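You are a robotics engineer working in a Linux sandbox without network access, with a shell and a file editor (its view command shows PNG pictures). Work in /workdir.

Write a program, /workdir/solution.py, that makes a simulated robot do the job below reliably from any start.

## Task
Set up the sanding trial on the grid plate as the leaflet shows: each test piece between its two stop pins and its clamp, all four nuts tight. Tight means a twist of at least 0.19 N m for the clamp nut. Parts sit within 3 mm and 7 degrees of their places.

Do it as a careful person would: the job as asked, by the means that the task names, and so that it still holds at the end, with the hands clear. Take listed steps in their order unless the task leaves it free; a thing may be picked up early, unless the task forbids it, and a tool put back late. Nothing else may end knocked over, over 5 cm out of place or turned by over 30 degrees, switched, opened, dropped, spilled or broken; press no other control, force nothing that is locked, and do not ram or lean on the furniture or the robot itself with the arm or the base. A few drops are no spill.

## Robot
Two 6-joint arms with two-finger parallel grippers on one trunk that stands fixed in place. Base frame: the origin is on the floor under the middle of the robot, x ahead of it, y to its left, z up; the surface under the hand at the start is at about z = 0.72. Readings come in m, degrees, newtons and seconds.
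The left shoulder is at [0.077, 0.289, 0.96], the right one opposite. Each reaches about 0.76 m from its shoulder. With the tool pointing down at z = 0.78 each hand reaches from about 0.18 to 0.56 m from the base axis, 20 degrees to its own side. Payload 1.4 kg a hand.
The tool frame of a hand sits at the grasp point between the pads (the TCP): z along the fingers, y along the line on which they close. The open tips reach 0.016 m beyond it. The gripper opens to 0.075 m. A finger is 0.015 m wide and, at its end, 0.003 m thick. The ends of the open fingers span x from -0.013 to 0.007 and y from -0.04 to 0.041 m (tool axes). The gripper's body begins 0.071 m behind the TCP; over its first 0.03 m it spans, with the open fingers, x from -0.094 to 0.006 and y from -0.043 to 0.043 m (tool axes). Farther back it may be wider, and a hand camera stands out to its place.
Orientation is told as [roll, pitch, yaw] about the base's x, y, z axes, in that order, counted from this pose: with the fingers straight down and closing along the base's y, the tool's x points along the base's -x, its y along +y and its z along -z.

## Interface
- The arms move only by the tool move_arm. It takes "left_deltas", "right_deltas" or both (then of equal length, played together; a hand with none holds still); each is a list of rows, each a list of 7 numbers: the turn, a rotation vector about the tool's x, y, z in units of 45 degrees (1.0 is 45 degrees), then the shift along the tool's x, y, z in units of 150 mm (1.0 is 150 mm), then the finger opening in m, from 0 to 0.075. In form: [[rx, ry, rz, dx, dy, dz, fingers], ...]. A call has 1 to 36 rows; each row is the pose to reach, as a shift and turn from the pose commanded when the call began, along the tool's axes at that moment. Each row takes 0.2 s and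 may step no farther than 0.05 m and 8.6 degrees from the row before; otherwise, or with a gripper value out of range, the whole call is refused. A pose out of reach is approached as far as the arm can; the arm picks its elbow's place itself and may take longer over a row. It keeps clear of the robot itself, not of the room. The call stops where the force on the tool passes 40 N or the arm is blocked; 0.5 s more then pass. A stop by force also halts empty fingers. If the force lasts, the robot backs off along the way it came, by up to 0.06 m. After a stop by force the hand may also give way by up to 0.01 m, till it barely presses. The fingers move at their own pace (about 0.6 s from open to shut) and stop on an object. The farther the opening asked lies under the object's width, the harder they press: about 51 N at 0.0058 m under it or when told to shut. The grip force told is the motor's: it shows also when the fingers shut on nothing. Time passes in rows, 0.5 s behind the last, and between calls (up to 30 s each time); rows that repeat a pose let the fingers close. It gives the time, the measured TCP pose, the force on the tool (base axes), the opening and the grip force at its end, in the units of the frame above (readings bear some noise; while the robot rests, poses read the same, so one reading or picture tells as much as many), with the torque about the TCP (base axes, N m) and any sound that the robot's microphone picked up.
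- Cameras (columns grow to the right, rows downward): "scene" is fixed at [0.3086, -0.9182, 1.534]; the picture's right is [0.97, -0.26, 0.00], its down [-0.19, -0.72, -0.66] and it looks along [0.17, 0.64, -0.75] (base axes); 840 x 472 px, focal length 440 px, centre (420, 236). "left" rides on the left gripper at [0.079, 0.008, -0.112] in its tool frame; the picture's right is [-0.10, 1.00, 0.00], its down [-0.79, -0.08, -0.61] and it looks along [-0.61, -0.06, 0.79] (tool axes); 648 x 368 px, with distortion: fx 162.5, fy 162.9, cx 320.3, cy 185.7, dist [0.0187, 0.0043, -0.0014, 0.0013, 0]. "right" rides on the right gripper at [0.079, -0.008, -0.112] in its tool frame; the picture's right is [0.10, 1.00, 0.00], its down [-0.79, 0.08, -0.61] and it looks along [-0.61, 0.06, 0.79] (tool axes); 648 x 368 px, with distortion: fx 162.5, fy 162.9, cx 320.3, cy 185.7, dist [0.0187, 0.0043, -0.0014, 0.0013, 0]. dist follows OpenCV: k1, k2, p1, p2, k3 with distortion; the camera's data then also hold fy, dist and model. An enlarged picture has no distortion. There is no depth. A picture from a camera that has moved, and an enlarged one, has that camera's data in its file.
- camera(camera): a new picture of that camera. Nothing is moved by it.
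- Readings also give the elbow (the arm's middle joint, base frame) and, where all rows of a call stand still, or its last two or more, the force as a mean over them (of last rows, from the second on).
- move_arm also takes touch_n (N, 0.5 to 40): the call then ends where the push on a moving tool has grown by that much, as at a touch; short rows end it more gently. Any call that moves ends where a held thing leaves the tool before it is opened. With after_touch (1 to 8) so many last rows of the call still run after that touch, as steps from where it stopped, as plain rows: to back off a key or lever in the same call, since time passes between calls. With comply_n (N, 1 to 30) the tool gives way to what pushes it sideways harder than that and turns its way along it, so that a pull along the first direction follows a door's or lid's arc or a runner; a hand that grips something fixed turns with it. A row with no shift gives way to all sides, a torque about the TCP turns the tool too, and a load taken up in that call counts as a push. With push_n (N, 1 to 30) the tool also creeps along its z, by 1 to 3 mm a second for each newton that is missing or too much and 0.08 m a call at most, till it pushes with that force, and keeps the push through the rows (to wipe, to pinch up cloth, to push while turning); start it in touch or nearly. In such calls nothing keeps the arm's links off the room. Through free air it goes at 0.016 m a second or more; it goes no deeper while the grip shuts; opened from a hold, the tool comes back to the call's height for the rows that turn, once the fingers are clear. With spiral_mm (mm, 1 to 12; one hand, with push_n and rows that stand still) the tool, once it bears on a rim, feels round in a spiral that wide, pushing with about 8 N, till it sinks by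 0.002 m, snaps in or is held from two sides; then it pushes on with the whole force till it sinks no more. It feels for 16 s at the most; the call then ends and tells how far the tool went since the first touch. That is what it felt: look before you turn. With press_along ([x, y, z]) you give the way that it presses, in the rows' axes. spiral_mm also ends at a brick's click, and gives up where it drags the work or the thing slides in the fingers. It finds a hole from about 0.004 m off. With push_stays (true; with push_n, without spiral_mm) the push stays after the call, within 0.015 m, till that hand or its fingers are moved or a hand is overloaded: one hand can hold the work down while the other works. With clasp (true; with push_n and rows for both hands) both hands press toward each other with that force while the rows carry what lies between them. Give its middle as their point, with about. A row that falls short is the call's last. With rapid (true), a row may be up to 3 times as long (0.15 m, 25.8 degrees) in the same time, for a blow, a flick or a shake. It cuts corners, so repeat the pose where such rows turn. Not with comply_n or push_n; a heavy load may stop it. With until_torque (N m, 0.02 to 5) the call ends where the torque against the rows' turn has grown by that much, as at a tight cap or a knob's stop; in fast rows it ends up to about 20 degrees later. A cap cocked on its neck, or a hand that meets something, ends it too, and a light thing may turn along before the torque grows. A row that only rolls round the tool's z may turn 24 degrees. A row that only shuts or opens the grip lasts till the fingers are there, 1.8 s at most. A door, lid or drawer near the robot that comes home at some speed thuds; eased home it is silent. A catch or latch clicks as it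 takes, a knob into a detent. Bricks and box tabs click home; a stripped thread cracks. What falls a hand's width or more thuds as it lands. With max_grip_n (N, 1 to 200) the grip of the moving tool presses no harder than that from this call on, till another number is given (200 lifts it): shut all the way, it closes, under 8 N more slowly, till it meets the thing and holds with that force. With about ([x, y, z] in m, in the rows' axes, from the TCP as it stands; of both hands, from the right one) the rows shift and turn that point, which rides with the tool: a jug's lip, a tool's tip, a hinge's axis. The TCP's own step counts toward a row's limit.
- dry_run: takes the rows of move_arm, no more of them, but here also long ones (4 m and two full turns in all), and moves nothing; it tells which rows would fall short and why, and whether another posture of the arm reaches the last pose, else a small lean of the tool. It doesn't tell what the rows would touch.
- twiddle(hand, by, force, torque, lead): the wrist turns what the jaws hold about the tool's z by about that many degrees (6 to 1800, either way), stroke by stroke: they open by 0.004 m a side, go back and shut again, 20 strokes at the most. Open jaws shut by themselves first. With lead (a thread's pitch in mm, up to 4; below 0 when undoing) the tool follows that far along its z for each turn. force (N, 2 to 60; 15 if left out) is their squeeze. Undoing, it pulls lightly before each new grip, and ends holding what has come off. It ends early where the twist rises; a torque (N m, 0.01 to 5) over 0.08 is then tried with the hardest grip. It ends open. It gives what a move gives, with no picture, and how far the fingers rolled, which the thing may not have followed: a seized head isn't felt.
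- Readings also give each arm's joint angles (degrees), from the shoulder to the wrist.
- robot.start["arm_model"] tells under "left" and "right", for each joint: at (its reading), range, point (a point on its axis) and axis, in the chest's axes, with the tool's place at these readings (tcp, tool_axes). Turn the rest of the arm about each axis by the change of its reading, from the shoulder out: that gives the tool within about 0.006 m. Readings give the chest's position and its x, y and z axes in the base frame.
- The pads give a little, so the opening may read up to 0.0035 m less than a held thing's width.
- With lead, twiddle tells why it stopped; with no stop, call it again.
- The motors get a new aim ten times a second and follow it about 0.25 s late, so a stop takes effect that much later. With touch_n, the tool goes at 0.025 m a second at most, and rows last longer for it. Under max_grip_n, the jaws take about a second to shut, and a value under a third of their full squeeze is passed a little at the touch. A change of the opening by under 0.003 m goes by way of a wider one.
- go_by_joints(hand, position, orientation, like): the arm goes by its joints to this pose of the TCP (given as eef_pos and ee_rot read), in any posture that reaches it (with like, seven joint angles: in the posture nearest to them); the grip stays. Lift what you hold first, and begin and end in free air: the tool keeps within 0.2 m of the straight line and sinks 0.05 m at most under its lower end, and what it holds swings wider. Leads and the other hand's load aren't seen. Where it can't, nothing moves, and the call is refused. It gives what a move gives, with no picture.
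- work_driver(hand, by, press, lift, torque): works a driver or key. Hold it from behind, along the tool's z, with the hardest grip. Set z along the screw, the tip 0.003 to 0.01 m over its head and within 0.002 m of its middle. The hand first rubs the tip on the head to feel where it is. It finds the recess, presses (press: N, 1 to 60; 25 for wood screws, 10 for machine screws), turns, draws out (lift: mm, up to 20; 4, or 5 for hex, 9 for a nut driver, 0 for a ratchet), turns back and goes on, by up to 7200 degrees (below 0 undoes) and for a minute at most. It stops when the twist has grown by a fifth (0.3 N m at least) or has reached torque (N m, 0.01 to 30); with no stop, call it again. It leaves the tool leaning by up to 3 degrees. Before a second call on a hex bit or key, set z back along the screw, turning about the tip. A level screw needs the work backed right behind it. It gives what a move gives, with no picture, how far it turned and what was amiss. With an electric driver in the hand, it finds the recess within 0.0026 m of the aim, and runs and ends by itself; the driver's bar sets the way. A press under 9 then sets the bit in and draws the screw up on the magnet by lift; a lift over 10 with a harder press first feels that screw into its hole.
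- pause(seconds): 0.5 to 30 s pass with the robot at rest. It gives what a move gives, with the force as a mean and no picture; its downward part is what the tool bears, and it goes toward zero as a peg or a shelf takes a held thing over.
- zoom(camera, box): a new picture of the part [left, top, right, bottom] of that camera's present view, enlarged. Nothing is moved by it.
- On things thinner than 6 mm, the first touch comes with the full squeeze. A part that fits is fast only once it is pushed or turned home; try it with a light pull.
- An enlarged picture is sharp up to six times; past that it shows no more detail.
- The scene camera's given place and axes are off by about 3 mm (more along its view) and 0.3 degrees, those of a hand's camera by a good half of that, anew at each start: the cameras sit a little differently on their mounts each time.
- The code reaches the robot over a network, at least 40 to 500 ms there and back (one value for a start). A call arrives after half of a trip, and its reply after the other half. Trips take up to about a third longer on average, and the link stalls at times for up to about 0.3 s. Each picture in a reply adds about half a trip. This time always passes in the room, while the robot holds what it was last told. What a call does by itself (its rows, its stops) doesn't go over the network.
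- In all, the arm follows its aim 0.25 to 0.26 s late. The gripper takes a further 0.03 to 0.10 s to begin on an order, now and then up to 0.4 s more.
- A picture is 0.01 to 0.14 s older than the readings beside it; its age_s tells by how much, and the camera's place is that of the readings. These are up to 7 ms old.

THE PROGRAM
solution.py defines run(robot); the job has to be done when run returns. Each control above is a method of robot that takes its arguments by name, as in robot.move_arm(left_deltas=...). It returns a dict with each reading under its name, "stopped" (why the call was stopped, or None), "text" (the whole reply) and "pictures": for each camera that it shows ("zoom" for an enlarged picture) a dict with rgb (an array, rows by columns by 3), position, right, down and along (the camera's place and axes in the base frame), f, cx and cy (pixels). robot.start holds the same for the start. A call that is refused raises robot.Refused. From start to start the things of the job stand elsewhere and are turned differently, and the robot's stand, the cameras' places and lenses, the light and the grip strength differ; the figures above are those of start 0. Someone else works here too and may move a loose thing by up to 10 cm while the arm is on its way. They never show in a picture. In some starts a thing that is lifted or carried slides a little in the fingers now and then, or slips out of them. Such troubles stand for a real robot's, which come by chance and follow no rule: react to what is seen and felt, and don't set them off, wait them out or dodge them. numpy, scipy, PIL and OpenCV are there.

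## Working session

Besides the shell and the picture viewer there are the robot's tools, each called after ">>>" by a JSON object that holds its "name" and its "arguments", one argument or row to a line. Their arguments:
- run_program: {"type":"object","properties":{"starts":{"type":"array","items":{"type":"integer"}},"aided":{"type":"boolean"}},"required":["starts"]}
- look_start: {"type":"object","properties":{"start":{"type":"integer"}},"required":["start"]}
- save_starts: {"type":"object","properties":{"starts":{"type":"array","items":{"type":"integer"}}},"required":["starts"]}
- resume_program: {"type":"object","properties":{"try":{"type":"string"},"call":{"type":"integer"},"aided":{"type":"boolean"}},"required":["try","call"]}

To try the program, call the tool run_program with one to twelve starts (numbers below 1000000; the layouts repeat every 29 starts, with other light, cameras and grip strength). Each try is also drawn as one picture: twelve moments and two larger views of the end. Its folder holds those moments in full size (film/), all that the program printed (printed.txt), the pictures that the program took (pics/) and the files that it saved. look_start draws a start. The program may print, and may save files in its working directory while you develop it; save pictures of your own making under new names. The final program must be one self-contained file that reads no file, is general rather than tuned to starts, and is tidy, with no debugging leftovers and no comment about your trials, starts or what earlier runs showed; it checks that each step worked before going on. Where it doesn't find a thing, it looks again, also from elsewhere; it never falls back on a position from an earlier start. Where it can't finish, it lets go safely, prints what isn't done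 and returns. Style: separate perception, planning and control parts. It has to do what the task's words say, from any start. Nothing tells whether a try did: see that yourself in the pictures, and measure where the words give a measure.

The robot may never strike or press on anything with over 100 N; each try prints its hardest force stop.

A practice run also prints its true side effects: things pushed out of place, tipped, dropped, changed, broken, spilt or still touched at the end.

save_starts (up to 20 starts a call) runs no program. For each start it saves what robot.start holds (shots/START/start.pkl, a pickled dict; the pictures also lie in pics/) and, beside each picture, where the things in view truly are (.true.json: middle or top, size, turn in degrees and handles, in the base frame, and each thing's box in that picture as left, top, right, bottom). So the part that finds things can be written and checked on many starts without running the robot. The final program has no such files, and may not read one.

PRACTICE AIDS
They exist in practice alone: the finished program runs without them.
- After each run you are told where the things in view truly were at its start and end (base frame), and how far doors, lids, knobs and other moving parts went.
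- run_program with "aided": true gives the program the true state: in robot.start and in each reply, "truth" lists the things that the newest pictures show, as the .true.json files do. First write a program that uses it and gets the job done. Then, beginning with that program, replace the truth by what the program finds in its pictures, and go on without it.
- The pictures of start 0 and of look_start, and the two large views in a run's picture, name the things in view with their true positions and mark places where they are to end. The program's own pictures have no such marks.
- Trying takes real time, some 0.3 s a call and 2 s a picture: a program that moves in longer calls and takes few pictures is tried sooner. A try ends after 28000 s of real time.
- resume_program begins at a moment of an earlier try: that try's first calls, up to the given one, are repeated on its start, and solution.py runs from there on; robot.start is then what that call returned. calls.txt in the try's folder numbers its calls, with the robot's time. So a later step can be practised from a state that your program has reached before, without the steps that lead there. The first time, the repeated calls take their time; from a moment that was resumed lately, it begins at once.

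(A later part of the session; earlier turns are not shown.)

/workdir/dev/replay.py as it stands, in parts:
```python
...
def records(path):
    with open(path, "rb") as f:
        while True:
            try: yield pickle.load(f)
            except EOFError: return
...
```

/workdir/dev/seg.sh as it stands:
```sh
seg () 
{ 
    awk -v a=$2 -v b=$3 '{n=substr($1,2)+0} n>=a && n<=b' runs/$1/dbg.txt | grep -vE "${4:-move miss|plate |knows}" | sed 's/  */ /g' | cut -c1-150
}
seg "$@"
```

View /workdir/runs/034_start4/film.png

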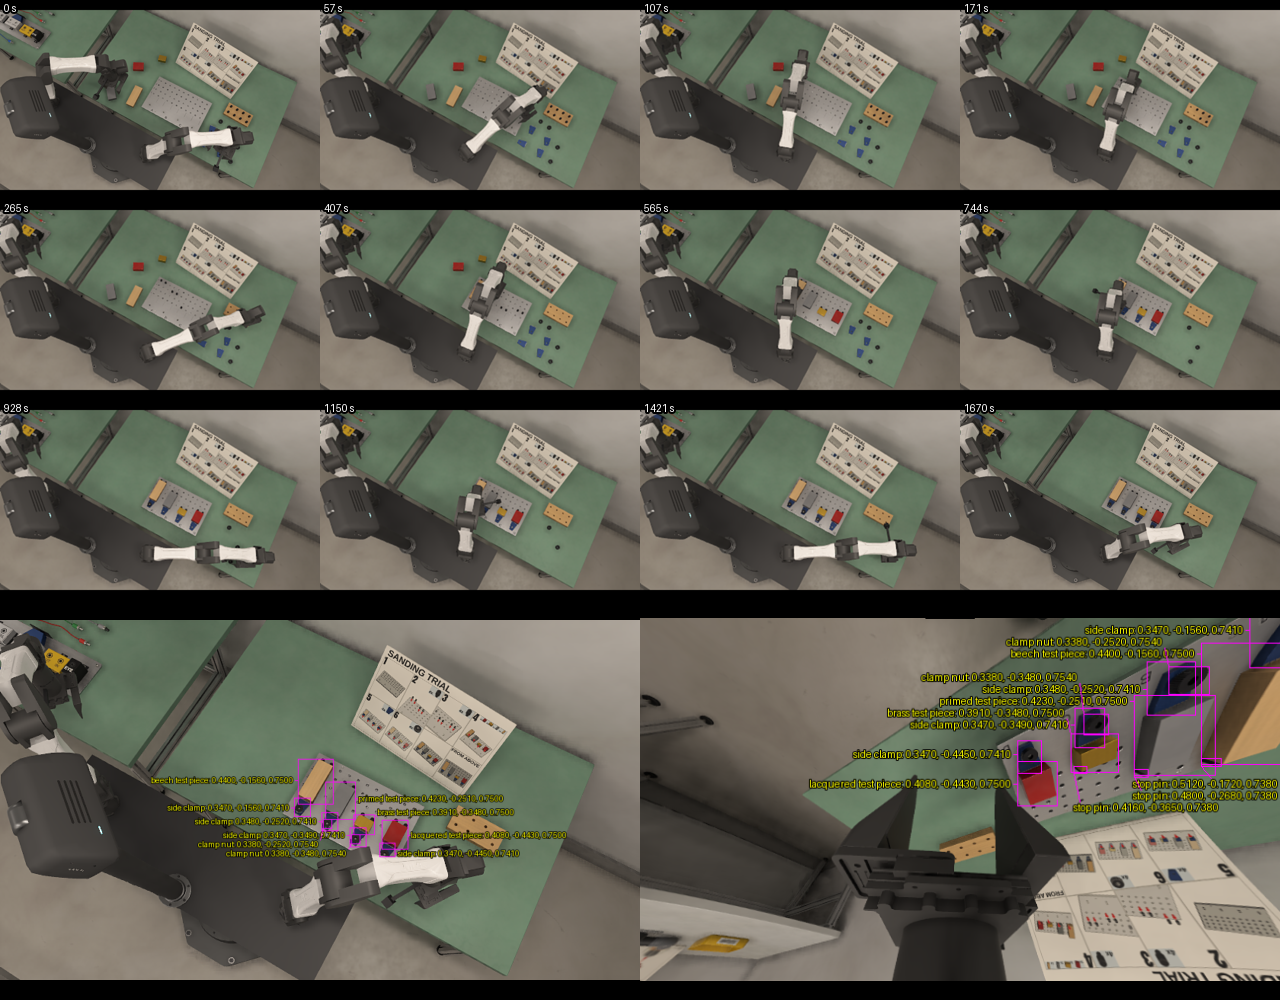

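```bash
cd /workdir && cat dev/pics.py dev/replay.py | head -70; python3 dev/pics.py 034_start4:4,6,8,10,12,14,16,18
```

```text
"""pics.py RUN:call ... : the raw pictures of recorded calls on one sheet."""
import sys; sys.path.insert(0,'/workdir/dev')
from replay import *
ims = []
for a in sys.argv[1:]:
    run, calls = a.split(':'); calls = [int(c) for c in calls.split(',')]
    it = records(sorted(glob.glob(f'/workdir/runs/{run}*'))[0] + '/calls.pkl'); next(it)
    for n, (name, kw, r) in enumerate(it, 1):
        if n in calls:
            im = list(unpack(r)['pictures'].values())[0]['rgb'].copy()
            cv2.putText(im, f'{run[-7:]}:{n}', (5, 20), 0, 0.6, (255, 255, 0), 2); ims.append(im)
        if n >= max(calls): break
sheet(ims, 2, 'show')
"""Replays a recorded try against the present source, offline."""
import pickle, sys, cv2, numpy as np, glob, os
def unpack(o):
    if isinstance(o, dict):
        return {k: (cv2.imdecode(np.frombuffer(v[1], np.uint8), cv2.IMREAD_COLOR) if k == "rgb" else unpack(v)) for k, v in o.items()}
    return o
def records(path):
    with open(path, "rb") as f:
        while True:
            try: yield pickle.load(f)
            except EOFError: return
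class End(BaseException): pass
class Refused(Exception): pass
class Replay:
    Refused = Refused
    def __init__(self, folder, debug, stop=None, hook=None):
        self.it = records(folder + "/calls.pkl"); self.start = unpack(next(self.it)); self.n = 0; self.debug = debug; self.stop = stop
        self.pics = {}; self.hook = hook
    def __getattr__(self, name):
        def call(**kw):
            if self.stop is not None and self.n >= self.stop: raise End("stop")
            try: n, k, r = next(self.it)
            except StopIteration: raise End("end of record")
            self.n += 1; self.debug["n"] = self.n
            if n != name: raise End(f"call {self.n}: recorded {n}, now {name}")
            if isinstance(r, str): raise Refused(r)
            r = unpack(r); self.debug["t"] = r.get("time_s", self.debug["t"]); self.debug["last"] = r
            return r
        return call
def program(extra=None, source=None):
    text = open(source).read() if source else "".join(open(f).read() for f in sorted(glob.glob("/workdir/src/[1-9]_*.py")) + ([f"/workdir/dev/{extra}.py"] if extra else []) + ["/workdir/dev/recorder.py"])
    open("/tmp/prog.py", "w").write(text)
    import types
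    m = types.ModuleType("prog"); sys.modules["prog"] = m
    exec(compile(text, "/tmp/prog.py", "exec"), m.__dict__)
    return m
def rgb_of(view): return np.clip(np.exp(view.log) - 6, 0, 255).astype(np.uint8)
def draw(view, solids, im=None, k=1, colour=(255, 0, 255), gamma=1.0):
    if im is None:
        im = cv2.resize((255 * (rgb_of(view) / 255.) ** gamma).astype(np.uint8), None, fx=k, fy=k, interpolation=cv2.INTER_CUBIC)
    for s in solids:
        p = np.clip((view.pixels(s) + 0.5) * k - 0.5, -5000, 5000)
        cv2.polylines(im, [cv2.convexHull(np.round(p * 16).astype(np.int32))], True, colour, 1, cv2.LINE_AA, shift=4)
    return im
def sheet(ims, cols, name):
    h = max(i.shape[0] for i in ims); w = max(i.shape[1] for i in ims)
    out = np.zeros((h * -(-len(ims) // cols), w * cols, 3), np.uint8)
    for n, i in enumerate(ims): out[n // cols * h:n // cols * h + i.shape[0], n % cols * w:n % cols * w + i.shape[1]] = i
    cv2.imwrite(f"/workdir/pics/{name}.png", out[:, :, ::-1])
if __name__ == "__main__":
    m = program()
    try: m._run(Replay(sys.argv[1], m.DEBUG))
    except End as e: print("END", e)
```

View /workdir/pics/show.png

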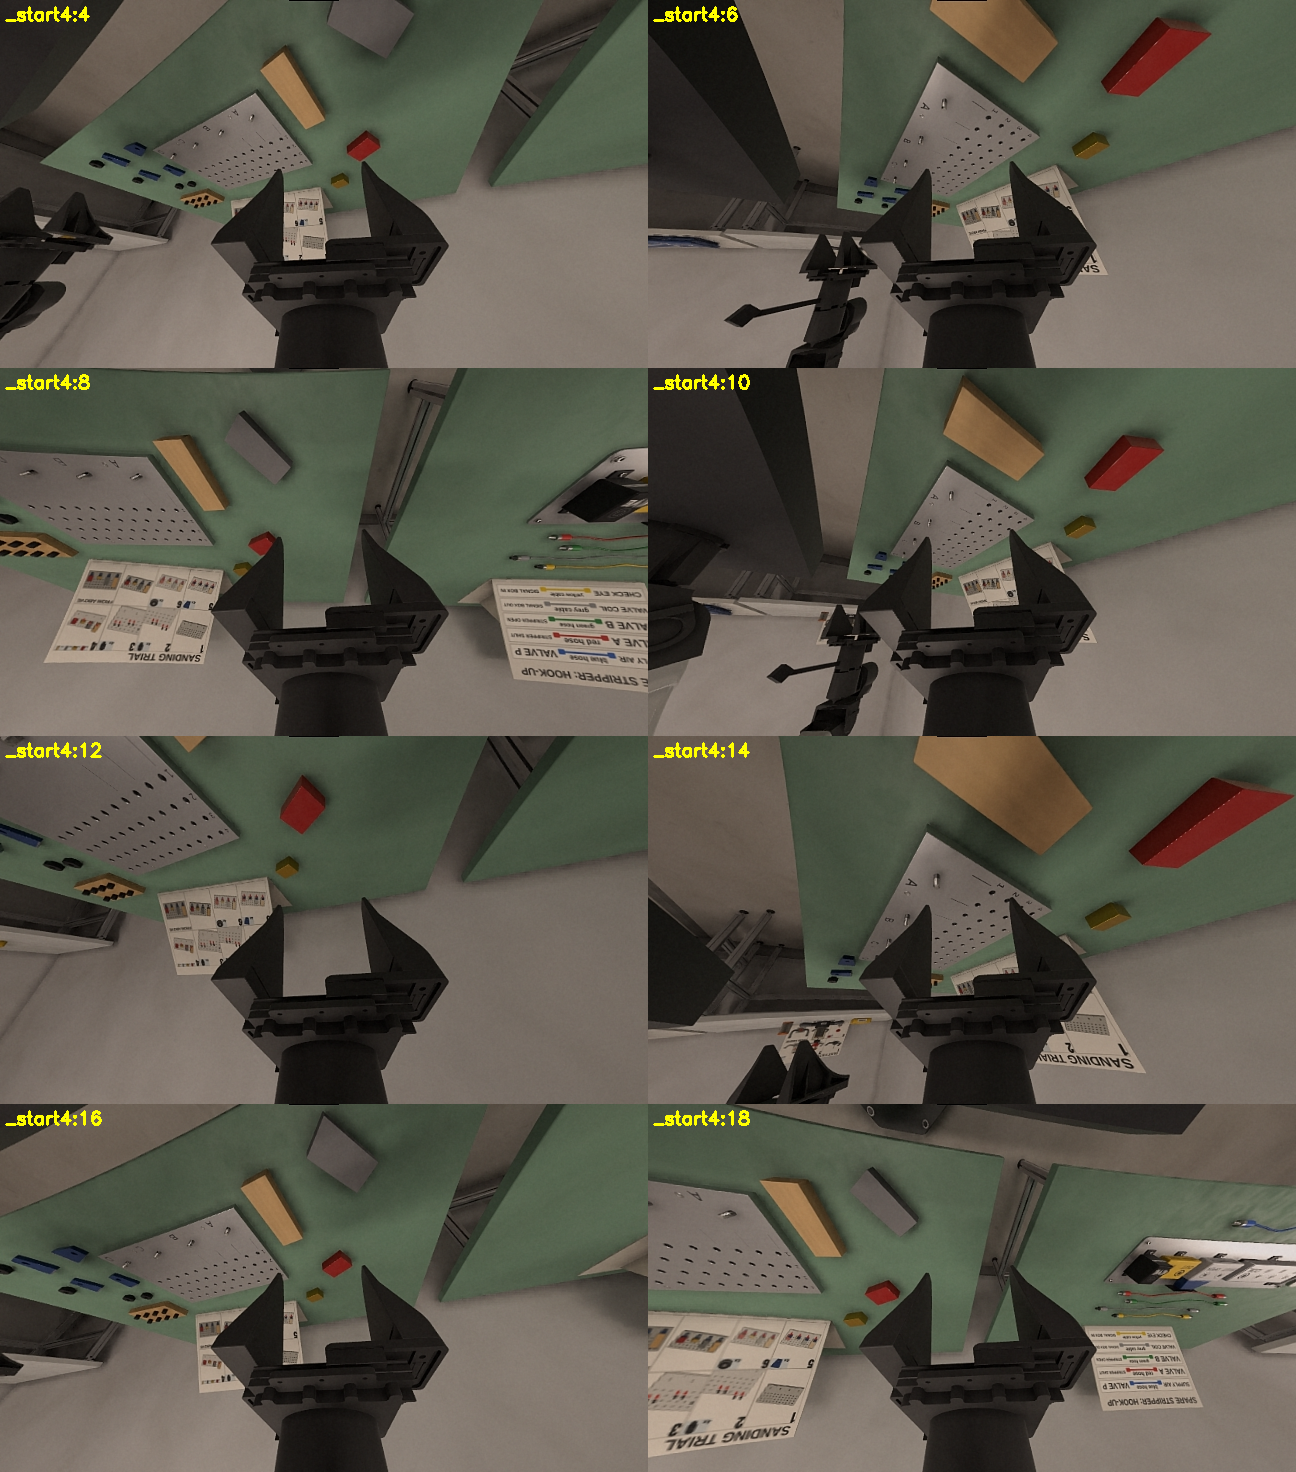

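```bash
cd /workdir && python3 - <<'E'
import pickle,sys
sys.path.insert(0,'dev')
from replay import *
L=list(records('runs/034_start8/calls.pkl'))
print([k for k in L[404][2].keys()])
for i in (395,400,404,406,411,420,428,431,432):
    n,k,r=L[i]
    if 'left_joint angles' in r: print(i,n,r['left_joint angles'],r['left_eef_pos'],r['left_ee_rot'])
E
bash dev/seg.sh 034_start8 358 404 'knows|plate|move miss' | cut -c1-120 | head -50
```

```text
['stopped', 'text', 'time_s', 'left_eef_pos', 'left_ee_rot', 'left_force', 'left_wrist_torque', 'left_opening', 'left_grasp_force', 'left_joint angles', 'left_elbow', 'right_eef_pos', 'right_ee_rot', 'right_force', 'right_wrist_torque', 'right_opening', 'right_grasp_force', 'right_joint angles', 'right_elbow', "left joints allow a turn about the tool's z of", 'chest position', 'chest axes', 'pictures']
400 move_arm [51.4, 63.8, 0.0, 53.3, 53.7, 95.7, 53.0] [0.367, -0.1134, 0.7738] [-3.9, -10.0, 2.4]
404 move_arm [49.7, 70.8, 0.0, 41.3, 66.2, 91.2, 52.0] [0.359, -0.1005, 0.7689] [-0.6, -2.0, 2.4]
406 move_arm [50.9, 70.9, 0.0, 39.7, 64.7, 93.1, 52.9] [0.3639, -0.1149, 0.7729] [-1.9, -5.3, 2.3]
411 move_arm [50.7, 70.8, 0.0, 40.1, 64.5, 92.3, 53.6] [0.3629, -0.1154, 0.773] [-2.4, -4.6, 3.1]
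420 move_arm [49.3, 73.4, 0.0, 31.9, 70.2, 89.6, 51.2] [0.3696, -0.1146, 0.787] [-3.7, -2.5, 2.0]
428 move_arm [49.3, 76.0, 0.0, 31.0, 69.5, 89.2, 51.1] [0.3687, -0.114, 0.7688] [-3.2, -1.6, 1.8]
431 move_arm [49.0, 77.9, 0.0, 27.3, 71.5, 88.9, 50.5] [0.3707, -0.1142, 0.7686] [-3.3, -1.3, 1.5]
432 move_arm [48.9, 79.4, 0.0, 25.1, 72.5, 89.1, 50.5] [0.3717, -0.113, 0.7639] [-2.9, -1.2, 1.6]
#359 473s sink -4 [-0.87 0.45 -0.65 0.14 0.25 -0.36] [-1.6 0.4 1.9]
#362 478s leg left final cost 0.3 tilts [10, 10] yaws -30 0 width 50 64
#367 481s spot [-0.16 -0.2 -0.33 -0. 0.02 0.04] 0.98 z -16.4
#369 484s spot [-0.12 -0.03 -0.15 0.01 -0. -0.03] 0.98 z -16.5
#370 486s settle [ 0.84 -0.92 0.99 0.09 0.01 -0.06] [-2.3 -0.3 1.6]
#371 487s settle [0.65 0.21 0.3 0.08 0.01 0.08] [-0.3 0.4 0.8]
#372 487s spot [ 0.48 -0.15 -0.05 -0.01 -0.04 0.02] 0.99 z -16.6
#373 490s closed 0.0496 [0.6 1.4 0.2]
#374 490s hold [ 0.21 0.03 0.24 -0.1 -0.07 0.05] 0.98
#375 494s lifted 0.0496 [ 0.3 -0.3 -1.8]
#378 497s hold [-0.01 0. -0.02 0.12 0.24 -0.04] 0.79
#381 501s line up 7 [ -2.85 4.38 -12. 0.56 0.69 0.2 ] [ 9.2 -11.4 -1.2]
#383 503s line up 3 [ -3.08 4.5 -11.45 0.97 0.95 0.13] [-4.5 5.5 1.8]
#385 505s line up 0 [ -3.23 4.47 -11.37 1.07 0.79 0.06] [-3.1 0.7 4.9]
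#387 507s line up -0.7 [-3.29 4.49 -9.86 1.12 0.84 0.12] [-2.2 2. 7.3]
#389 509s line up 7 [-3.02 4.17 -9.45 0.79 0.64 0.15] [-3. 1. 7.9]
#391 511s line up 3 [-2.31 4.25 -7.38 0.86 0.47 -0.19] [-0.2 -2. 9.2]
#393 513s line up 0 [-2.29 3.66 -6.63 0.77 0.62 -0.06] [-4.2 3. 9.9]
#395 515s line up -0.7 [-1.34 3.14 -4.22 0.66 0.39 0.44] [-3.9 0.9 12. ]
#397 516s line up 7 [-0.5 1.07 -5.03 0.3 0.11 0.01] [-5.1 4.1 6.9]
#399 518s line up 3 [-0.69 1.32 -4.25 0.11 -0.06 -0.05] [-2.1 0.5 10. ]
#402 520s hold [-1.54 -0.51 1.02 1.4 -5.45 0.6 ] 0.61
#402 520s laid [-2.69 2.27 -6.17 1.68 5.38 0.8 ] [-1.7 -1.4 13. ]
```

```bash
cd /workdir && bash dev/seg.sh 034_start1 939 990 'move miss|knows' | head -50; python3 dev/show.py 034_start1 944 945 949 950 960 961
```

```text
#939 1254s STEP nut D
#940 1256s leg right final cost 2.5 tilts [20, 20] yaws -45 -15 width 25 39
#944 1260s plate [0. 0. 0. 0. 0. 0.] sd [0.67 0.64 0.6 ] 0.0 0
#945 1260s spot [ 4.85 -4.95 0.74 -0.03 -0.03 -0. ] 0.91 z -15.3
#945 1260s !! the right hand cannot reach [ 0.045 -0.449 0.022]
#945 1260s STEP nut D
#945 1260s leg right final cost 2.9 tilts [-20, -20] yaws 75 0 width 25 39
#949 1266s plate [ 0.15 -0.08 0.06 -0.03 -0.04 -0.01] sd [0.68 0.62 0.62] 0.33 0
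#950 1266s spot [-2. 3.81 -1.94 0.04 0. 0. ] 0.52 z -17.2
#950 1266s !! the nut is not where it was seen
#950 1266s STEP nut D
#952 1270s plate [-0.58 0.38 -0.13 0.05 0.13 0.07] sd [0.25 0.18 0.26] 0.78 14
#954 1273s plate [-0.25 0.29 -0.11 0.06 0.08 0.03] sd [0.34 0.24 0.32] 0.74 9
#956 1276s plate [ 0.39 0.53 -0.1 0.02 -0.02 0.08] sd [0.26 0.23 0.34] 0.36 18
#956 1276s leg right final cost 3.6 tilts [20, 20] yaws -30 -15 width 25 39
#956 1276s leg right final cost 3.7 tilts [20, 20] yaws -45 -15 width 25 39
#960 1279s plate [0. 0. 0. 0. 0. 0.] sd [0.66 0.64 0.6 ] 0.0 0
#961 1279s spot [ 0.95 -0.14 -0.58 -0.01 0. 0. ] 0.1 z -16.6
#961 1279s !! the nut is not where it was seen
#961 1279s STEP nut D
#963 1284s plate [-0.41 -0.09 -0.05 -0.04 0.09 0.02] sd [0.25 0.18 0.25] 0.75 14
#965 1287s plate [-0.18 0.4 -0.04 0.09 0.04 0.02] sd [0.33 0.23 0.32] 0.76 8
#967 1289s plate [ 0.42 0.45 0.03 0.01 -0.05 0.05] sd [0.25 0.23 0.34] 0.52 19
#967 1289s leg right final cost 4.1 tilts [-20, -20] yaws 75 0 width 25 39
#971 1301s plate [ 0.06 -0.03 0.02 -0.01 -0.02 -0.01] sd [0.67 0.61 0.61] 0.33 0
#972 1301s spot [-0.06 0.33 -1.78 0.06 0. -0. ] 0.68 z -17.8
#974 1303s spot [ 0.43 0.54 -0.67 0.05 0.03 0. ] 0.66 z -18.5
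#975 1304s settle [-0.05 0.14 -2.35 0.2 0.1 0.15] [-0.3 -0.1 1.1]
#976 1305s settle [-0.26 -0.37 1.38 -0.22 0.04 0.07] [-3.2 2.6 1.5]
#977 1305s spot [-0.5 -0.07 -0.07 0.04 0.01 -0. ] 0.62 z -18.5
#978 1307s closed 0.0233 [-2.2 1.9 0.8]
#979 1307s hold [-1.74 0.41 1.72 -2.54 -1.15 -0.1 ] 0.7
#980 1310s lifted 0.0233 [ 1.1 -0.4 -1.4]
#981 1310s turns [ 106.54 -143.46]
#983 1314s plate [-0.05 -0. -0.09 -0.02 -0. -0.03] sd [0.13 0.12 0.19] 0.63 17
#984 1314s hold [-0.56 0.04 0.94 -0.58 -0.77 -0.35] 0.81
#986 1315s plate [ 0.21 0.97 -0.15 0.04 0.01 0.19] sd [0.12 0.11 0.18] 0.65 17
#986 1315s line up 7 [ 0.21 -0.32 -7.7 0.19 -0.21 -0.26] [ 0.4 -0.2 1.3]
#988 1316s plate [-0.27 -0.14 -0.17 -0.02 0.04 -0.06] sd [0.12 0.1 0.17] 0.69 17
#988 1316s line up 3 [-0.56 -0.33 -3.14 0.12 0. -0.21] [0.5 1.3 0.4]
#989 1319s sink 2 [-0.74 1.05 2.27 0. 0.34 0.4 ] [-0.9 -0.3 3.8]
#990 1320s twist 102 [0.12 0.17 0.01] [-2.9 -0.4 4.9]
```

View /workdir/pics/show.png

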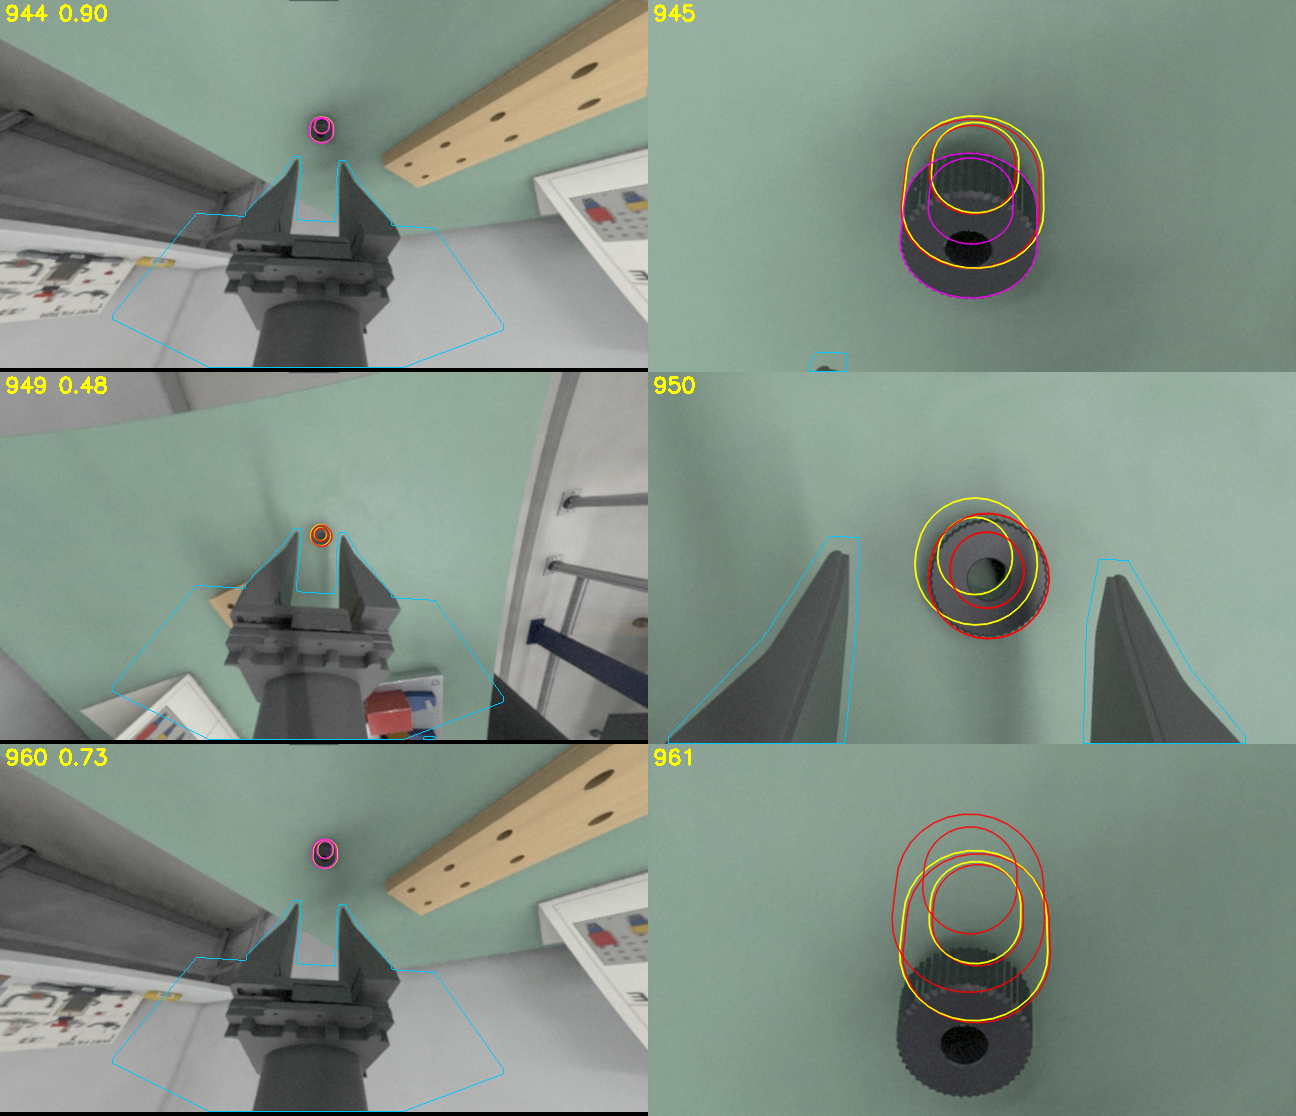

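```bash
cd /workdir && python3 - <<'E'
import pickle,sys
sys.path.insert(0,'dev')
from replay import *
np.set_printoptions(precision=4,suppress=True)
def show(run,a,b,side):
  for i,rec in enumerate(records(f'runs/{run}/calls.pkl')):
    if i>b: break
    if i<a: continue
    n,k,r=rec
    if n=='move_arm':
        rows=np.array(list(v for kk,v in k.items() if 'deltas' in kk)[0])
        print(i,n,len(rows),r['time_s'],r[side+'_joint angles'],r[side+'_eef_pos'],r[side+'_ee_rot'],r[side+'_force'])
    elif n in('camera','zoom'):
        p=list(r['pictures'].values())[0]; print(i,n,r.get('time_s'),p['position'],p.get('age_s'), [kk for kk in r if kk not in('pictures','text','stopped')][:3])
show('034_start1',941,961,'right')
show('034_start8',374,386,'left')
E
bash dev/seg.sh 034_start8 375 386 'knows'
```

```text
943 move_arm 17 1260.2 [-44.7, 79.7, 0.0, 17.7, 65.1, 90.2, 1.9] [0.4595, -0.6935, 0.7928] [0.4, -17.5, -46.6] [2.5, -2.9, -0.9]
944 camera None [ 0.3793 -0.6194  0.8766] 0.028 ['taken']
945 zoom None [ 0.3784 -0.6189  0.8754] 0.042 ['6.02 times; it has an f, cx and cy of its own']
948 move_arm 21 1265.8 [-34.9, 73.8, 0.0, 34.8, 65.6, 109.5, -108.7] [0.4657, -0.6989, 0.798] [0.6, 20.3, 72.9] [-0.7, 0.3, -0.3]
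949 camera None [ 0.4651 -0.7345  0.9314] 0.037 ['taken']
950 zoom None [ 0.4651 -0.7346  0.9315] 0.018 ['6.01 times; it has an f, cx and cy of its own']
951 move_arm 18 1270.5 [15.8, 0.9, 0.0, 106.6, 64.7, 91.8, 17.6] [0.3145, -0.2196, 0.9632] [0.7, -7.9, -1.9] [2.1, 0.4, 0.0]
952 camera None [ 0.2217 -0.2251  1.0641] 0.027 ['taken']
953 move_arm 10 1273.4 [-37.7, 12.8, 0.0, 93.7, 71.0, 87.8, -25.4] [0.2906, -0.494, 0.963] [0.9, -3.1, -12.3] [-0.9, 1.4, -0.6]
954 camera None [ 0.2065 -0.4845  1.0713] 0.02 ['taken']
955 move_arm 7 1275.6 [-27.0, 31.6, 0.0, 67.6, 63.6, 83.6, -13.9] [0.4561, -0.4926, 0.9627] [1.9, -18.2, -12.4] [-4.1, 1.8, -2.3]
956 camera None [ 0.3471 -0.48    1.0448] 0.035 ['taken']
959 move_arm 9 1278.7 [-44.8, 79.2, 0.0, 16.3, 66.1, 90.3, 2.2] [0.4597, -0.6965, 0.8036] [0.4, -18.3, -47.1] [0.3, -0.9, 0.9]
960 camera None [ 0.3799 -0.6211  0.8867] 0.022 ['taken']
961 zoom None [ 0.379  -0.6202  0.885 ] 0.016 ['6.03 times; it has an f, cx and cy of its own']
374 zoom None [0.2188 0.2602 0.8425] 0.041 ['2.65 times; it has an f, cx and cy of its own']
375 move_arm 13 493.5 [21.3, 10.8, 0.0, 134.9, 22.1, 87.6, -7.6] [0.3069, 0.2026, 0.8064] [-0.7, -12.4, -29.0] [0.3, -0.3, -1.8]
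376 move_arm 12 497.0 [51.3, 61.7, 0.0, 48.8, 60.0, 95.4, 52.7] [0.3677, -0.1158, 0.8118] [-4.4, -10.0, 2.2] [-1.8, 4.1, -1.2]
377 camera None [ 0.2695 -0.1031  0.9082] 0.023 ['taken']
378 zoom None [ 0.2695 -0.1031  0.9082] 0.03 ['2.63 times; it has an f, cx and cy of its own']
379 move_arm 3 499.6 [52.2, 62.0, 0.0, 53.5, 56.2, 96.3, 53.4] [0.3586, -0.1126, 0.7881] [-3.0, -9.9, 1.9] [-3.8, 6.4, -1.1]
380 move_arm 3 501.2 [51.7, 63.1, 0.0, 52.0, 54.6, 96.3, 52.9] [0.3694, -0.1181, 0.7857] [-4.5, -11.1, 2.2] [9.2, -11.4, -1.2]
381 camera None [ 0.2697 -0.1049  0.8795] 0.037 ['taken']
382 move_arm 3 503.1 [51.6, 62.6, 0.0, 53.6, 53.4, 96.2, 52.9] [0.3692, -0.1168, 0.7839] [-4.7, -11.2, 2.4] [-4.5, 5.5, 1.8]
383 camera None [ 0.2689 -0.104   0.878 ] 0.036 ['taken']
384 move_arm 4 505.3 [51.5, 62.7, 0.0, 53.4, 53.5, 96.0, 52.9] [0.3694, -0.1167, 0.7834] [-4.8, -11.0, 2.5] [-3.1, 0.7, 4.9]
385 camera None [ 0.2695 -0.1038  0.878 ] 0.031 ['taken']
386 move_arm 4 507.4 [51.5, 62.8, 0.0, 53.6, 53.2, 96.0, 52.9] [0.3689, -0.1168, 0.7814] [-4.8, -11.0, 2.4] [-2.2, 2.0, 7.3]
#375 494s move miss [ 2.46 -1.62 0.81 -0.03 -0.23 -0.14] way 57 [ 0.3 -0.3 -1.8]
#375 494s lifted 0.0496 [ 0.3 -0.3 -1.8]
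#376 497s move miss [ 0.91 -1.35 1.92 -0.55 0.03 0.03] way 323 [-1.8 4.1 -1.2]
#377 497s plate [ 0.24 -0.34 -0.03 -0.05 -0.09 -0.04] sd [0.18 0.13 0.19] 1.0 17
#378 497s hold [-0.01 0. -0.02 0.12 0.24 -0.04] 0.79
#379 500s move miss [-3.04 2.12 -5.72 0.71 0.43 -0. ] way 19 [-3.8 6.4 -1.1]
#380 501s move miss [ 2.47 -4.91 5.86 -0.75 -0.81 -0.2 ] way 12 [ 9.2 -11.4 -1.2]
#381 501s plate [ 0.06 -0.91 0.51 -0.17 -0.09 -0.03] sd [0.16 0.12 0.16] 1.0 14
#381 501s line up 7 [ -2.85 4.38 -12. 0.56 0.69 0.2 ] [ 9.2 -11.4 -1.2]
#382 503s move miss [ 2.31 -2.84 7.62 -0.8 -0.86 -0.04] way 11 [-4.5 5.5 1.8]
#383 503s plate [-0.14 0.92 -1.18 0.17 0.11 0.08] sd [0.16 0.12 0.16] 1.0 13
#383 503s line up 3 [ -3.08 4.5 -11.45 0.97 0.95 0.13] [-4.5 5.5 1.8]
#384 505s move miss [ 2.65 -3.59 11.09 -1.07 -0.76 -0.03] way 12 [-3.1 0.7 4.9]
#385 505s plate [-0.09 0.03 -0.5 0. 0.04 0.03] sd [0.15 0.11 0.15] 1.0 13
#385 505s line up 0 [ -3.23 4.47 -11.37 1.07 0.79 0.06] [-3.1 0.7 4.9]
#386 507s move miss [ 2.49 -3.44 10.08 -1.05 -0.79 -0.12] way 13 [-2.2 2. 7.3]
```

```bash
cd /workdir && bash dev/seg.sh 034_start10 310 470 'move miss|knows|plate' | awk 'NR<34 || /!!|leg|sink|hold|measured|STEP/' | head -90
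```

```text
#310 405s closed 0.0116 [-4.7 1.8 0.3]
#311 405s hold [-0.2 -0.16 0.3 -0.06 0.04 0.02] 0.97
#312 408s lifted 0.0116 [-4.3 1.2 -0.1]
#315 412s hold [ 0.33 -0.12 -0.48 0.16 -0.01 -0.07] 0.85
#317 415s line up 7 [ 0.49 1.4 -7. 0.27 -0.32 -0.08] [-1. 0.1 1. ]
#319 417s line up 3 [-0.24 1.01 -3.7 0.08 -0. 0.06] [-0.5 -0.3 0.9]
#321 419s line up 0 [-0.02 0.77 -0.51 0.04 -0.08 0.19] [ 3.6 -0.4 -1.7]
#322 422s sink 4 [-0.09 -0.98 4.88 -0.1 0.26 -0.16] [-0.1 1.4 1.9]
#323 423s sink -3 [-0.42 -0.96 -0.18 0.01 0.2 -0.33] [-2.4 -0.6 3.1]
#328 429s measured stop pin [ 0.4 -0.21 0.27 0.03 -0. 0. ] 0.85
#328 429s STEP stop pin D
#328 429s leg right final cost 1.6 tilts [35, 35] yaws -12 0 width 13 27
#333 434s spot [-0.1 -0.11 -0.07 0.04 -0.01 -0. ] 0.94 z 5.1
#335 437s spot [-0.18 -0.18 -0.24 0.04 -0.02 -0. ] 0.91 z 4.8
#336 439s settle [ 1.3 -0.49 0.84 -0.34 -0.53 0.01] [-4.6 1.3 0.6]
#337 440s settle [-1.94 0.52 -5.6 0.08 0.64 -0.06] [16.5 -5.3 -2.8]
#338 442s settle [ 1.43 -0.05 4.12 0.02 -0.15 0.04] [-4.5 1.1 0.4]
#339 443s settle [-0.62 0.52 -0.03 0.12 0.04 0.07] [-5.5 2.6 1. ]
#340 443s spot [-0.9 0.31 0.23 0. -0.02 -0. ] 0.86 z 5.1
#341 445s closed 0.0114 [-3.1 2. 1.1]
#342 445s hold [-0.08 -0.17 0.18 0.11 -0.22 -0.09] 0.92
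#343 449s lifted 0.0114 [-7.7 3.4 -1.1]
#346 452s hold [ 0.37 -0.05 -0.55 -0.07 0.82 0.11] 0.79
#348 455s line up 7 [-1.5 0.24 -7.79 0.03 0.17 -0.06] [0.4 0.5 0.9]
#350 457s line up 3 [-1.04 0.29 -2.98 0.02 -0.02 -0.05] [-0.1 -0.5 -0.1]
#352 459s line up 0 [-0.08 0.26 -0.27 0.05 0.03 0.05] [-4.1 -1.7 3.3]
#353 462s sink 4 [ 6.6 0.1 12.01 0.06 -1.53 -0.06] [0. 0.1 4. ]
#355 463s hold [ 1.25 -0.14 -2.57 -0.25 -1.04 -0.54] 0.77
#357 465s line up 7 [-1.16 0.35 -8.38 -0.1 0.25 0.17] [-2.7 -0.5 0.7]
#359 467s line up 3 [-0.89 0.4 -3.14 0.05 0.16 0.02] [-0.2 -0.7 0.9]
#361 468s line up 0 [-0.45 0.21 -0.53 0.08 0.17 -0. ] [ 5.4 -0.8 -0.8]
#362 471s sink 4 [ 5.41 0.85 12.57 0.08 -1.38 0.15] [-3.2 -0.7 5. ]
#364 473s hold [-0.74 0.07 1.68 -0.01 0.57 -0. ] 0.82
#369 480s sink 4 [ 7. -0.7 12.05 0.28 -1.44 0.09] [-0.6 0. 4.2]
#371 482s hold [ 0.95 -0.36 -3.16 1.23 -0.96 -0.99] 0.53
#371 482s hold2 [ 3.83 -0.54 -7.93 0.76 -2.84 0.04] 0.5
#376 488s sink 4 [ 9.7 1.51 13.98 0.26 -1.71 0.28] [-0.4 0.1 4. ]
#378 490s hold [ 1.01 -0.39 -3.55 -0.17 0.35 -0.04] 0.21
#378 490s hold2 [ 5.52 -0.62 -10.54 0.04 -3.63 -0.21] 0.58
#393 506s sink 4 [ 7.36 0.95 14.09 0.12 -2.13 0.11] [-2.5 0.6 4. ]
#395 508s hold [ 1.31 -0.16 -2.57 0.14 -0.21 -0.11] 0.49
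#395 508s hold2 [ 3.34 -0.36 -5.86 -0.79 -1.85 0.1 ] 0.52
#400 515s sink 4 [ 9.74 -1.14 14.21 0.11 -1.84 -0.17] [-0.7 0. 4.8]
#402 516s hold [-0.55 0.31 2.51 -1.13 0.48 0.73] 0.62
#411 526s sink 4 [ 6.42 1.66 12.45 0.23 -1.7 -0.2 ] [-2.2 0.7 4. ]
#413 528s hold [ 0.71 -0.05 -2.33 -0.85 -1.09 0.72] 0.6
#418 535s sink 4 [ 6.71 -1.44 13.64 0.06 -1.47 0.02] [-3. -0.2 5.4]
#420 536s hold [-0.69 0.02 2.32 0.59 0.93 -0.75] 0.72
#420 536s !! the stop pin does not go into its place
#420 536s STEP stop pin D
#425 541s hold [-0.62 0.05 1.04 0. 0.89 -0.2 ] 0.89
#427 547s sink -4 [ 1.81 -0.92 0.14 -0.07 -0.24 0.09] [-0.6 0.7 2.8]
#430 552s leg right final cost 0.0 tilts [0, 0] yaws -15 0 width 13 27
#442 564s hold [ 0.32 0.03 0.43 0.61 2.49 -0.1 ] 0.78
#446 570s hold [-0.28 -0.04 0.01 -0.75 -2.87 0.06] 0.85
#453 580s sink 4 [-0.01 0.13 4.2 -0.1 -0. -0.08] [-8.9 -1. 2.5]
#454 582s sink -3 [ 0.66 0.02 -1.61 -0.08 -0.21 -0.07] [-0.7 1.2 1.7]
#459 587s measured stop pin [ 0.5 -0.67 -1.61 0.05 -0.04 -0. ] 0.97
#459 587s STEP stop pin D
#459 587s leg right final cost 2.3 tilts [45, 45] yaws -12 0 width 13 27
```

```bash
cd /workdir && bash dev/seg.sh 034_start10 560 712 'move miss|knows|plate|settle|line up' | head -60; grep -c . runs/034_start10/dbg.txt; cat dev/stats.py | head -30
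```

```text
#570 723s hold [-0.29 1.05 -1.99 -1.92 -1.94 -0.6 ] 0.47
#570 723s hold2 [ 2.17 1.2 -2.69 -2.31 -3.92 0.05] 0.6
#570 723s laid [-0.94 2.77 -4.43 0.24 0.7 -0.01] [ 0.5 -2.4 2.6]
#586 739s hold [-0.3 1.16 -2.19 -2.35 -2.31 -0.49] 0.5
#586 739s hold2 [ 1.87 1.22 -2.01 -2.19 -5.01 0.15] 0.55
#586 739s laid [ 0.17 2.81 -4.63 0.57 0.58 0.31] [-1.7 1.3 1.8]
#594 748s hold [-0.4 1.13 -2.04 -2.08 -2.6 -0.73] 0.52
#594 748s hold2 [ 0.98 0.64 0.21 -2.02 -6.55 0.15] 0.6
#594 748s laid [-1.18 -0.32 -6.57 -1.22 2.97 -1.69] [-1.7 2.6 0.7]
#602 756s hold [-0.13 0.73 -1.89 -1.9 -1.74 -0.11] 0.45
#602 756s hold2 [ 0.08 0.48 -2.42 -1.53 -1.73 0.17] 0.48
#602 756s laid [-0.67 2.2 -9.05 0.56 0.76 0.32] [-5.1 3.6 1.9]
#603 760s sink -3 [ 1.54 -1.19 8.34 -0.39 -1.16 -0.24] [-1.3 1.4 4.1]
#608 765s measured primed test piece [-2.58 -5.36 -0.03 -0.02 0.07 -0.34] 0.9
#612 777s measured primed test piece [-2.19 -5.4 -0.15 -0.02 0.02 -0.46] 0.72
#612 777s !! the primed test piece does not sit well
#612 777s STEP primed test piece B
#614 779s leg right final cost 0.0 tilts [0, 0] yaws 0 0 width 50 64
#619 782s spot [-0.97 -0.59 -0.73 0.02 0.07 0.1 ] 0.82 z -0.9
#621 785s spot [ 1.26 0.67 1.29 0.02 0.03 -0.13] 0.84 z 0.4
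#624 789s spot [ 0.4 -0.04 0.46 0.02 0.03 -0.02] 0.81 z 0.9
#625 791s closed 0.0496 [0.4 1.4 0.1]
#626 791s hold [ 0.15 -0.22 1.04 0.23 0.3 -0.01] 0.92
#627 794s lifted 0.0496 [ 0.9 0.6 -2.1]
#630 795s hold [-0.05 0.01 0.24 0.07 -0.12 0.01] 0.83
#638 804s hold [-0.06 -0.01 0.1 -0.02 0.1 -0. ] 0.96
#638 804s laid [-0.52 -0.9 -0.41 -0.18 -0.01 0.06] [5.8 3.9 0.2]
#643 810s measured primed test piece [ 0.37 0.73 -0.05 0. 0.06 0.19] 0.84
#643 810s STEP brass test piece C
#644 817s leg left [-160. 40. -16. -0. -0. -90.] cost 5.4 tilts [30, 30] yaws 23 -90 width 50 64
#649 823s spot [ 0.4 0.13 -0.58 0.02 -0.04 -0.04] 0.87 z -16.7
#651 825s spot [ 0.02 -0.49 0.11 0.03 -0.05 -0.1 ] 0.9 z -16.5
#656 832s spot [-0.49 -0.53 0.94 -0.02 -0.02 0.03] 0.99 z -15.6
#657 834s closed 0.0498 [-12.9 5.2 0.8]
#658 834s hold [-0.07 0.09 -0.18 0.13 -0.29 0.01] 1.0
#659 838s lifted 0.0498 [ 0.3 -0.1 -5.3]
#662 843s hold [ 0.13 -0.02 -0.09 -0.09 -0.11 0.02] 0.98
#664 849s sink -4 [ 0.03 -0.73 -0.8 0.2 -0.1 -0.26] [-0.3 0.7 -1.4]
#668 860s leg right final cost 0.1 tilts [0, 0] yaws 90 0 width 50 64
#673 866s spot [-0.11 0.12 -0.66 0.05 0.02 -0.42] 0.86 z -16.7
#675 868s spot [0.31 0.71 0.32 0.02 0.04 0.02] 0.86 z -16.4
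#678 872s spot [ 0.01 -0.21 -0.05 0. 0.04 0.04] 0.95 z -16.4
#679 874s closed 0.0498 [1.1 1.3 0. ]
#680 874s hold [ 0.78 -0.01 0.74 0.02 0.56 0.09] 0.96
#681 879s lifted 0.0498 [-0.8 -0.3 -6.4]
#684 882s hold [-0.08 0.03 0.15 -0.03 0.01 -0.09] 0.98
#692 891s hold [ 0.04 0.06 -0.03 -0.11 -0.24 -0.04] 0.94
#692 891s laid [ 1.04 -0.38 1.1 -0.14 0.11 -0.02] [-1.4 -0.2 -1.4]
#697 897s measured brass test piece [-1.12 0.33 -0.4 0.03 -0. -0.11] 0.81
#697 897s STEP lacquered test piece D
#698 904s leg left [ 0. 240. -16. 0. 0. 60.] cost 3.6 tilts [0, 0] yaws -72 -30 width 68 75
#702 910s !! the lacquered test piece is not where it was seen
#702 910s STEP lacquered test piece D
#703 915s leg right final cost 2.5 tilts [45, 45] yaws 10 0 width 50 64
#708 922s spot [ 0.94 0.12 -0.76 0. 0.01 -0.03] 0.99 z -17.0
#710 925s spot [-0.12 0.63 0.39 0.02 0. 0.04] 0.99 z -16.6
1728
import sys, glob, re, numpy as np, collections
np.set_printoptions(precision=2, suppress=True, linewidth=200)
S = collections.defaultdict(list)
for pat in sys.argv[1:]:
  for d in sorted(glob.glob(f'/workdir/runs/{pat}*')):
    cur = None
    for l in open(d + '/dbg.txt'):
        w = l.split()
        if len(w) < 3: continue
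        v = re.search(r'\[([^\]]*)\]', l)
        def vec(): return np.array(v.group(1).split(), float)
        if w[2] == 'STEP':
            kind = 'piece' if 'test' in l else w[-2]
            cur = dict(run=d[-11:], n=w[0], holds=[], lines=0, sinks=[], laid=[], meas=None, spots=[]); S[kind].append(cur)
        elif cur is None: continue
        elif w[2] == 'hold': cur['holds'].append(np.r_[vec(), float(w[-1])])
        elif w[2] == 'line': cur['lines'] += 1; cur['last'] = vec()
        elif w[2] == 'sink': cur['sinks'].append((int(w[3]), vec(), cur.get('last')))
        elif w[2] == 'laid': cur['laid'].append(vec())
        elif w[2] == 'measured': cur['meas'] = vec()
for kind, L in S.items():
    mouth = {'pin': 4, 'clamp': 12, 'nut': 2}.get(kind)
    tries = [sum(s[0] == mouth for s in c['sinks']) if mouth else len(c['laid']) for c in L]
    print(kind, len(L), 'tries', np.bincount(tries), 'line-ups', np.mean([c['lines'] for c in L]).round(1))
    for k in range(4):
        H = np.array([c['holds'][k] for c in L if len(c['holds']) > k])
        if len(H): print('   hold', k, len(H), 'mean', H.mean(0), 'sd', H.std(0))
    M = np.array([c['meas'] for c in L if c['meas'] is not None]); print('   meas', M.mean(0), M.std(0), 'min z', M[:, 2].min(), 'max z', M[:, 2].max())
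    if mouth:
        F = np.array([c['sinks'][-1][1] for c in L if c['sinks']]); print('   last sink', F.mean(0), F.std(0))
```

```bash
cd /workdir && bash dev/seg.sh 034_start10 540 571 'knows|settle' | head -50; python3 dev/show.py 034_start10 342 346 352 355 560 570
```

```text
#540 688s spot [ 0.54 0.5 0.18 0.03 -0.09 0.04] 0.89 z -15.1
#541 690s closed 0.0494 [0.4 0.1 1.3]
#542 690s hold [ 0.16 0.08 -0.21 0.22 0.31 0.39] 0.89
#543 694s move miss [ 0.45 0.11 -0.35 0.19 -0.25 0.32] way 57 [-0.4 0. -3.4]
#543 694s lifted 0.0494 [-0.4 0. -3.4]
#544 698s move miss [-1.47 -0.37 -0.21 -0.19 -0.23 -0.39] way 365 [-6.4 7.3 -1.4]
#545 698s plate [-0.55 -0.27 -0.56 -0. -0.11 -0.04] sd [0.3 0.24 0.22] 1.0 13
#546 698s hold [ 0. 0.01 -0.16 0.14 0.16 -0.1 ] 0.97
#547 701s move miss [-0.94 0.66 -1.13 0.16 0.14 0.24] way 17 [ 1.2 -0.8 -0.1]
#548 702s move miss [-0.1 -1.18 0.61 0.17 0.05 0.13] way 14 [-3. 3.2 -0.5]
#549 702s plate [ 0.92 0.42 0.09 -0.01 -0.08 0.06] sd [0.23 0.18 0.16] 0.97 13
#549 702s line up 7 [ 1.05 1.55 -7.46 -0.19 -0.13 -0.07] [-3. 3.2 -0.5]
#550 704s move miss [ 1.16 0.04 0.84 -0.18 -0.18 0.08] way 5 [ 2.6 -3.3 -2.5]
#551 704s plate [ 0.29 -0.3 0.34 -0.06 -0.04 0.01] sd [0.21 0.17 0.14] 0.97 12
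#551 704s line up 3 [-0.93 -0.29 -3.52 0.12 0.14 -0.07] [ 2.6 -3.3 -2.5]
#552 707s move miss [0.78 0.06 1.28 0.05 0.14 0.07] way 9 [-3.2 1.6 -1.2]
#553 707s plate [-0.32 -0.09 -0.38 0.01 0.02 -0.04] sd [0.2 0.16 0.14] 0.96 11
#554 707s hold [-0.92 1.14 -2.03 -1.95 -3.3 -0.71] 0.88
#554 707s laid [-1.53 -1.59 -1.8 -1.39 3.17 -1.69] [-3.2 1.6 -1.2]
#555 710s move miss [ 0.11 -0.36 0.8 -0.01 -0.01 -0.1 ] way 15 [-6.7 9.6 -1.5]
#556 711s move miss [-0.6 -0.58 1.4 -0.26 -0.2 -0.07] way 6 [-3.6 4.6 -0.3]
#557 711s plate [ 0.24 0.24 -0.39 0.03 -0.01 0.04] sd [0.2 0.15 0.16] 0.97 11
#557 711s line up 7 [ 0.81 0.93 -8.82 0.29 0.18 0.11] [-3.6 4.6 -0.3]
#558 713s move miss [-0.65 0.88 0.78 -0.01 0.12 -0.08] way 6 [-1.5 1.1 -0.5]
#559 713s plate [-0.16 -0.11 0.2 0. 0. -0.03] sd [0.18 0.14 0.14] 1.0 10
#559 713s line up 3 [ 0.55 -0.99 -3.62 0.01 -0.11 0.05] [-1.5 1.1 -0.5]
#560 715s move miss [ 1.03 -1.45 1.7 -0.19 -0.18 -0.13] way 4 [-4.4 5.8 -0.2]
#561 715s plate [-0.25 -0.08 -0.29 0.02 0.02 -0.03] sd [0.18 0.14 0.14] 0.86 11
#561 715s line up 0 [-1.74 1.11 -1.99 0.21 0.2 0.05] [-4.4 5.8 -0.2]
#562 717s move miss [ 1.69 -1.02 3.34 -0.3 -0.4 -0.01] way 4 [-2.5 2.9 -1. ]
#563 717s plate [ 0.22 -0.09 0.28 -0.04 -0.04 0. ] sd [0.17 0.13 0.13] 0.96 11
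#563 717s line up -0.7 [-1.62 1.02 -2.36 0.26 0.35 0.01] [-2.5 2.9 -1. ]
#564 718s move miss [0.63 0.05 1.54 0.19 0.02 0.01] way 5 [-0.4 0.8 -1.6]
#565 718s plate [ 0.27 -0.09 0.02 -0.02 -0.05 0.01] sd [0.17 0.13 0.14] 1.0 12
#565 718s line up 7 [-0.39 -0.15 -8.51 -0.2 -0.07 0. ] [-0.4 0.8 -1.6]
#566 720s move miss [ 0.87 -1.11 4.16 -0.09 -0.15 -0.03] way 6 [ 0.5 -1.2 -1.1]
#567 720s plate [-0.09 -0.31 0.22 -0.03 -0.02 -0.03] sd [0.16 0.13 0.13] 1.0 11
#567 720s line up 3 [-0.99 0.86 -6.92 0.04 0.12 0. ] [ 0.5 -1.2 -1.1]
#568 723s move miss [ 2.01 -1.01 5.71 -0.16 -0.64 0.08] way 12 [ 0.5 -2.4 2.6]
#569 723s plate [-0.06 0.49 -0.69 0.08 0.07 0.02] sd [0.16 0.13 0.13] 1.0 11
#570 723s hold [-0.29 1.05 -1.99 -1.92 -1.94 -0.6 ] 0.47
#570 723s hold2 [ 2.17 1.2 -2.69 -2.31 -3.92 0.05] 0.6
#570 723s laid [-0.94 2.77 -4.43 0.24 0.7 -0.01] [ 0.5 -2.4 2.6]
#571 726s move miss [-2.1 2.7 -7.02 0.75 0.59 0.26] way 15 [ 0.9 0. -1.7]
no picture at 560
```

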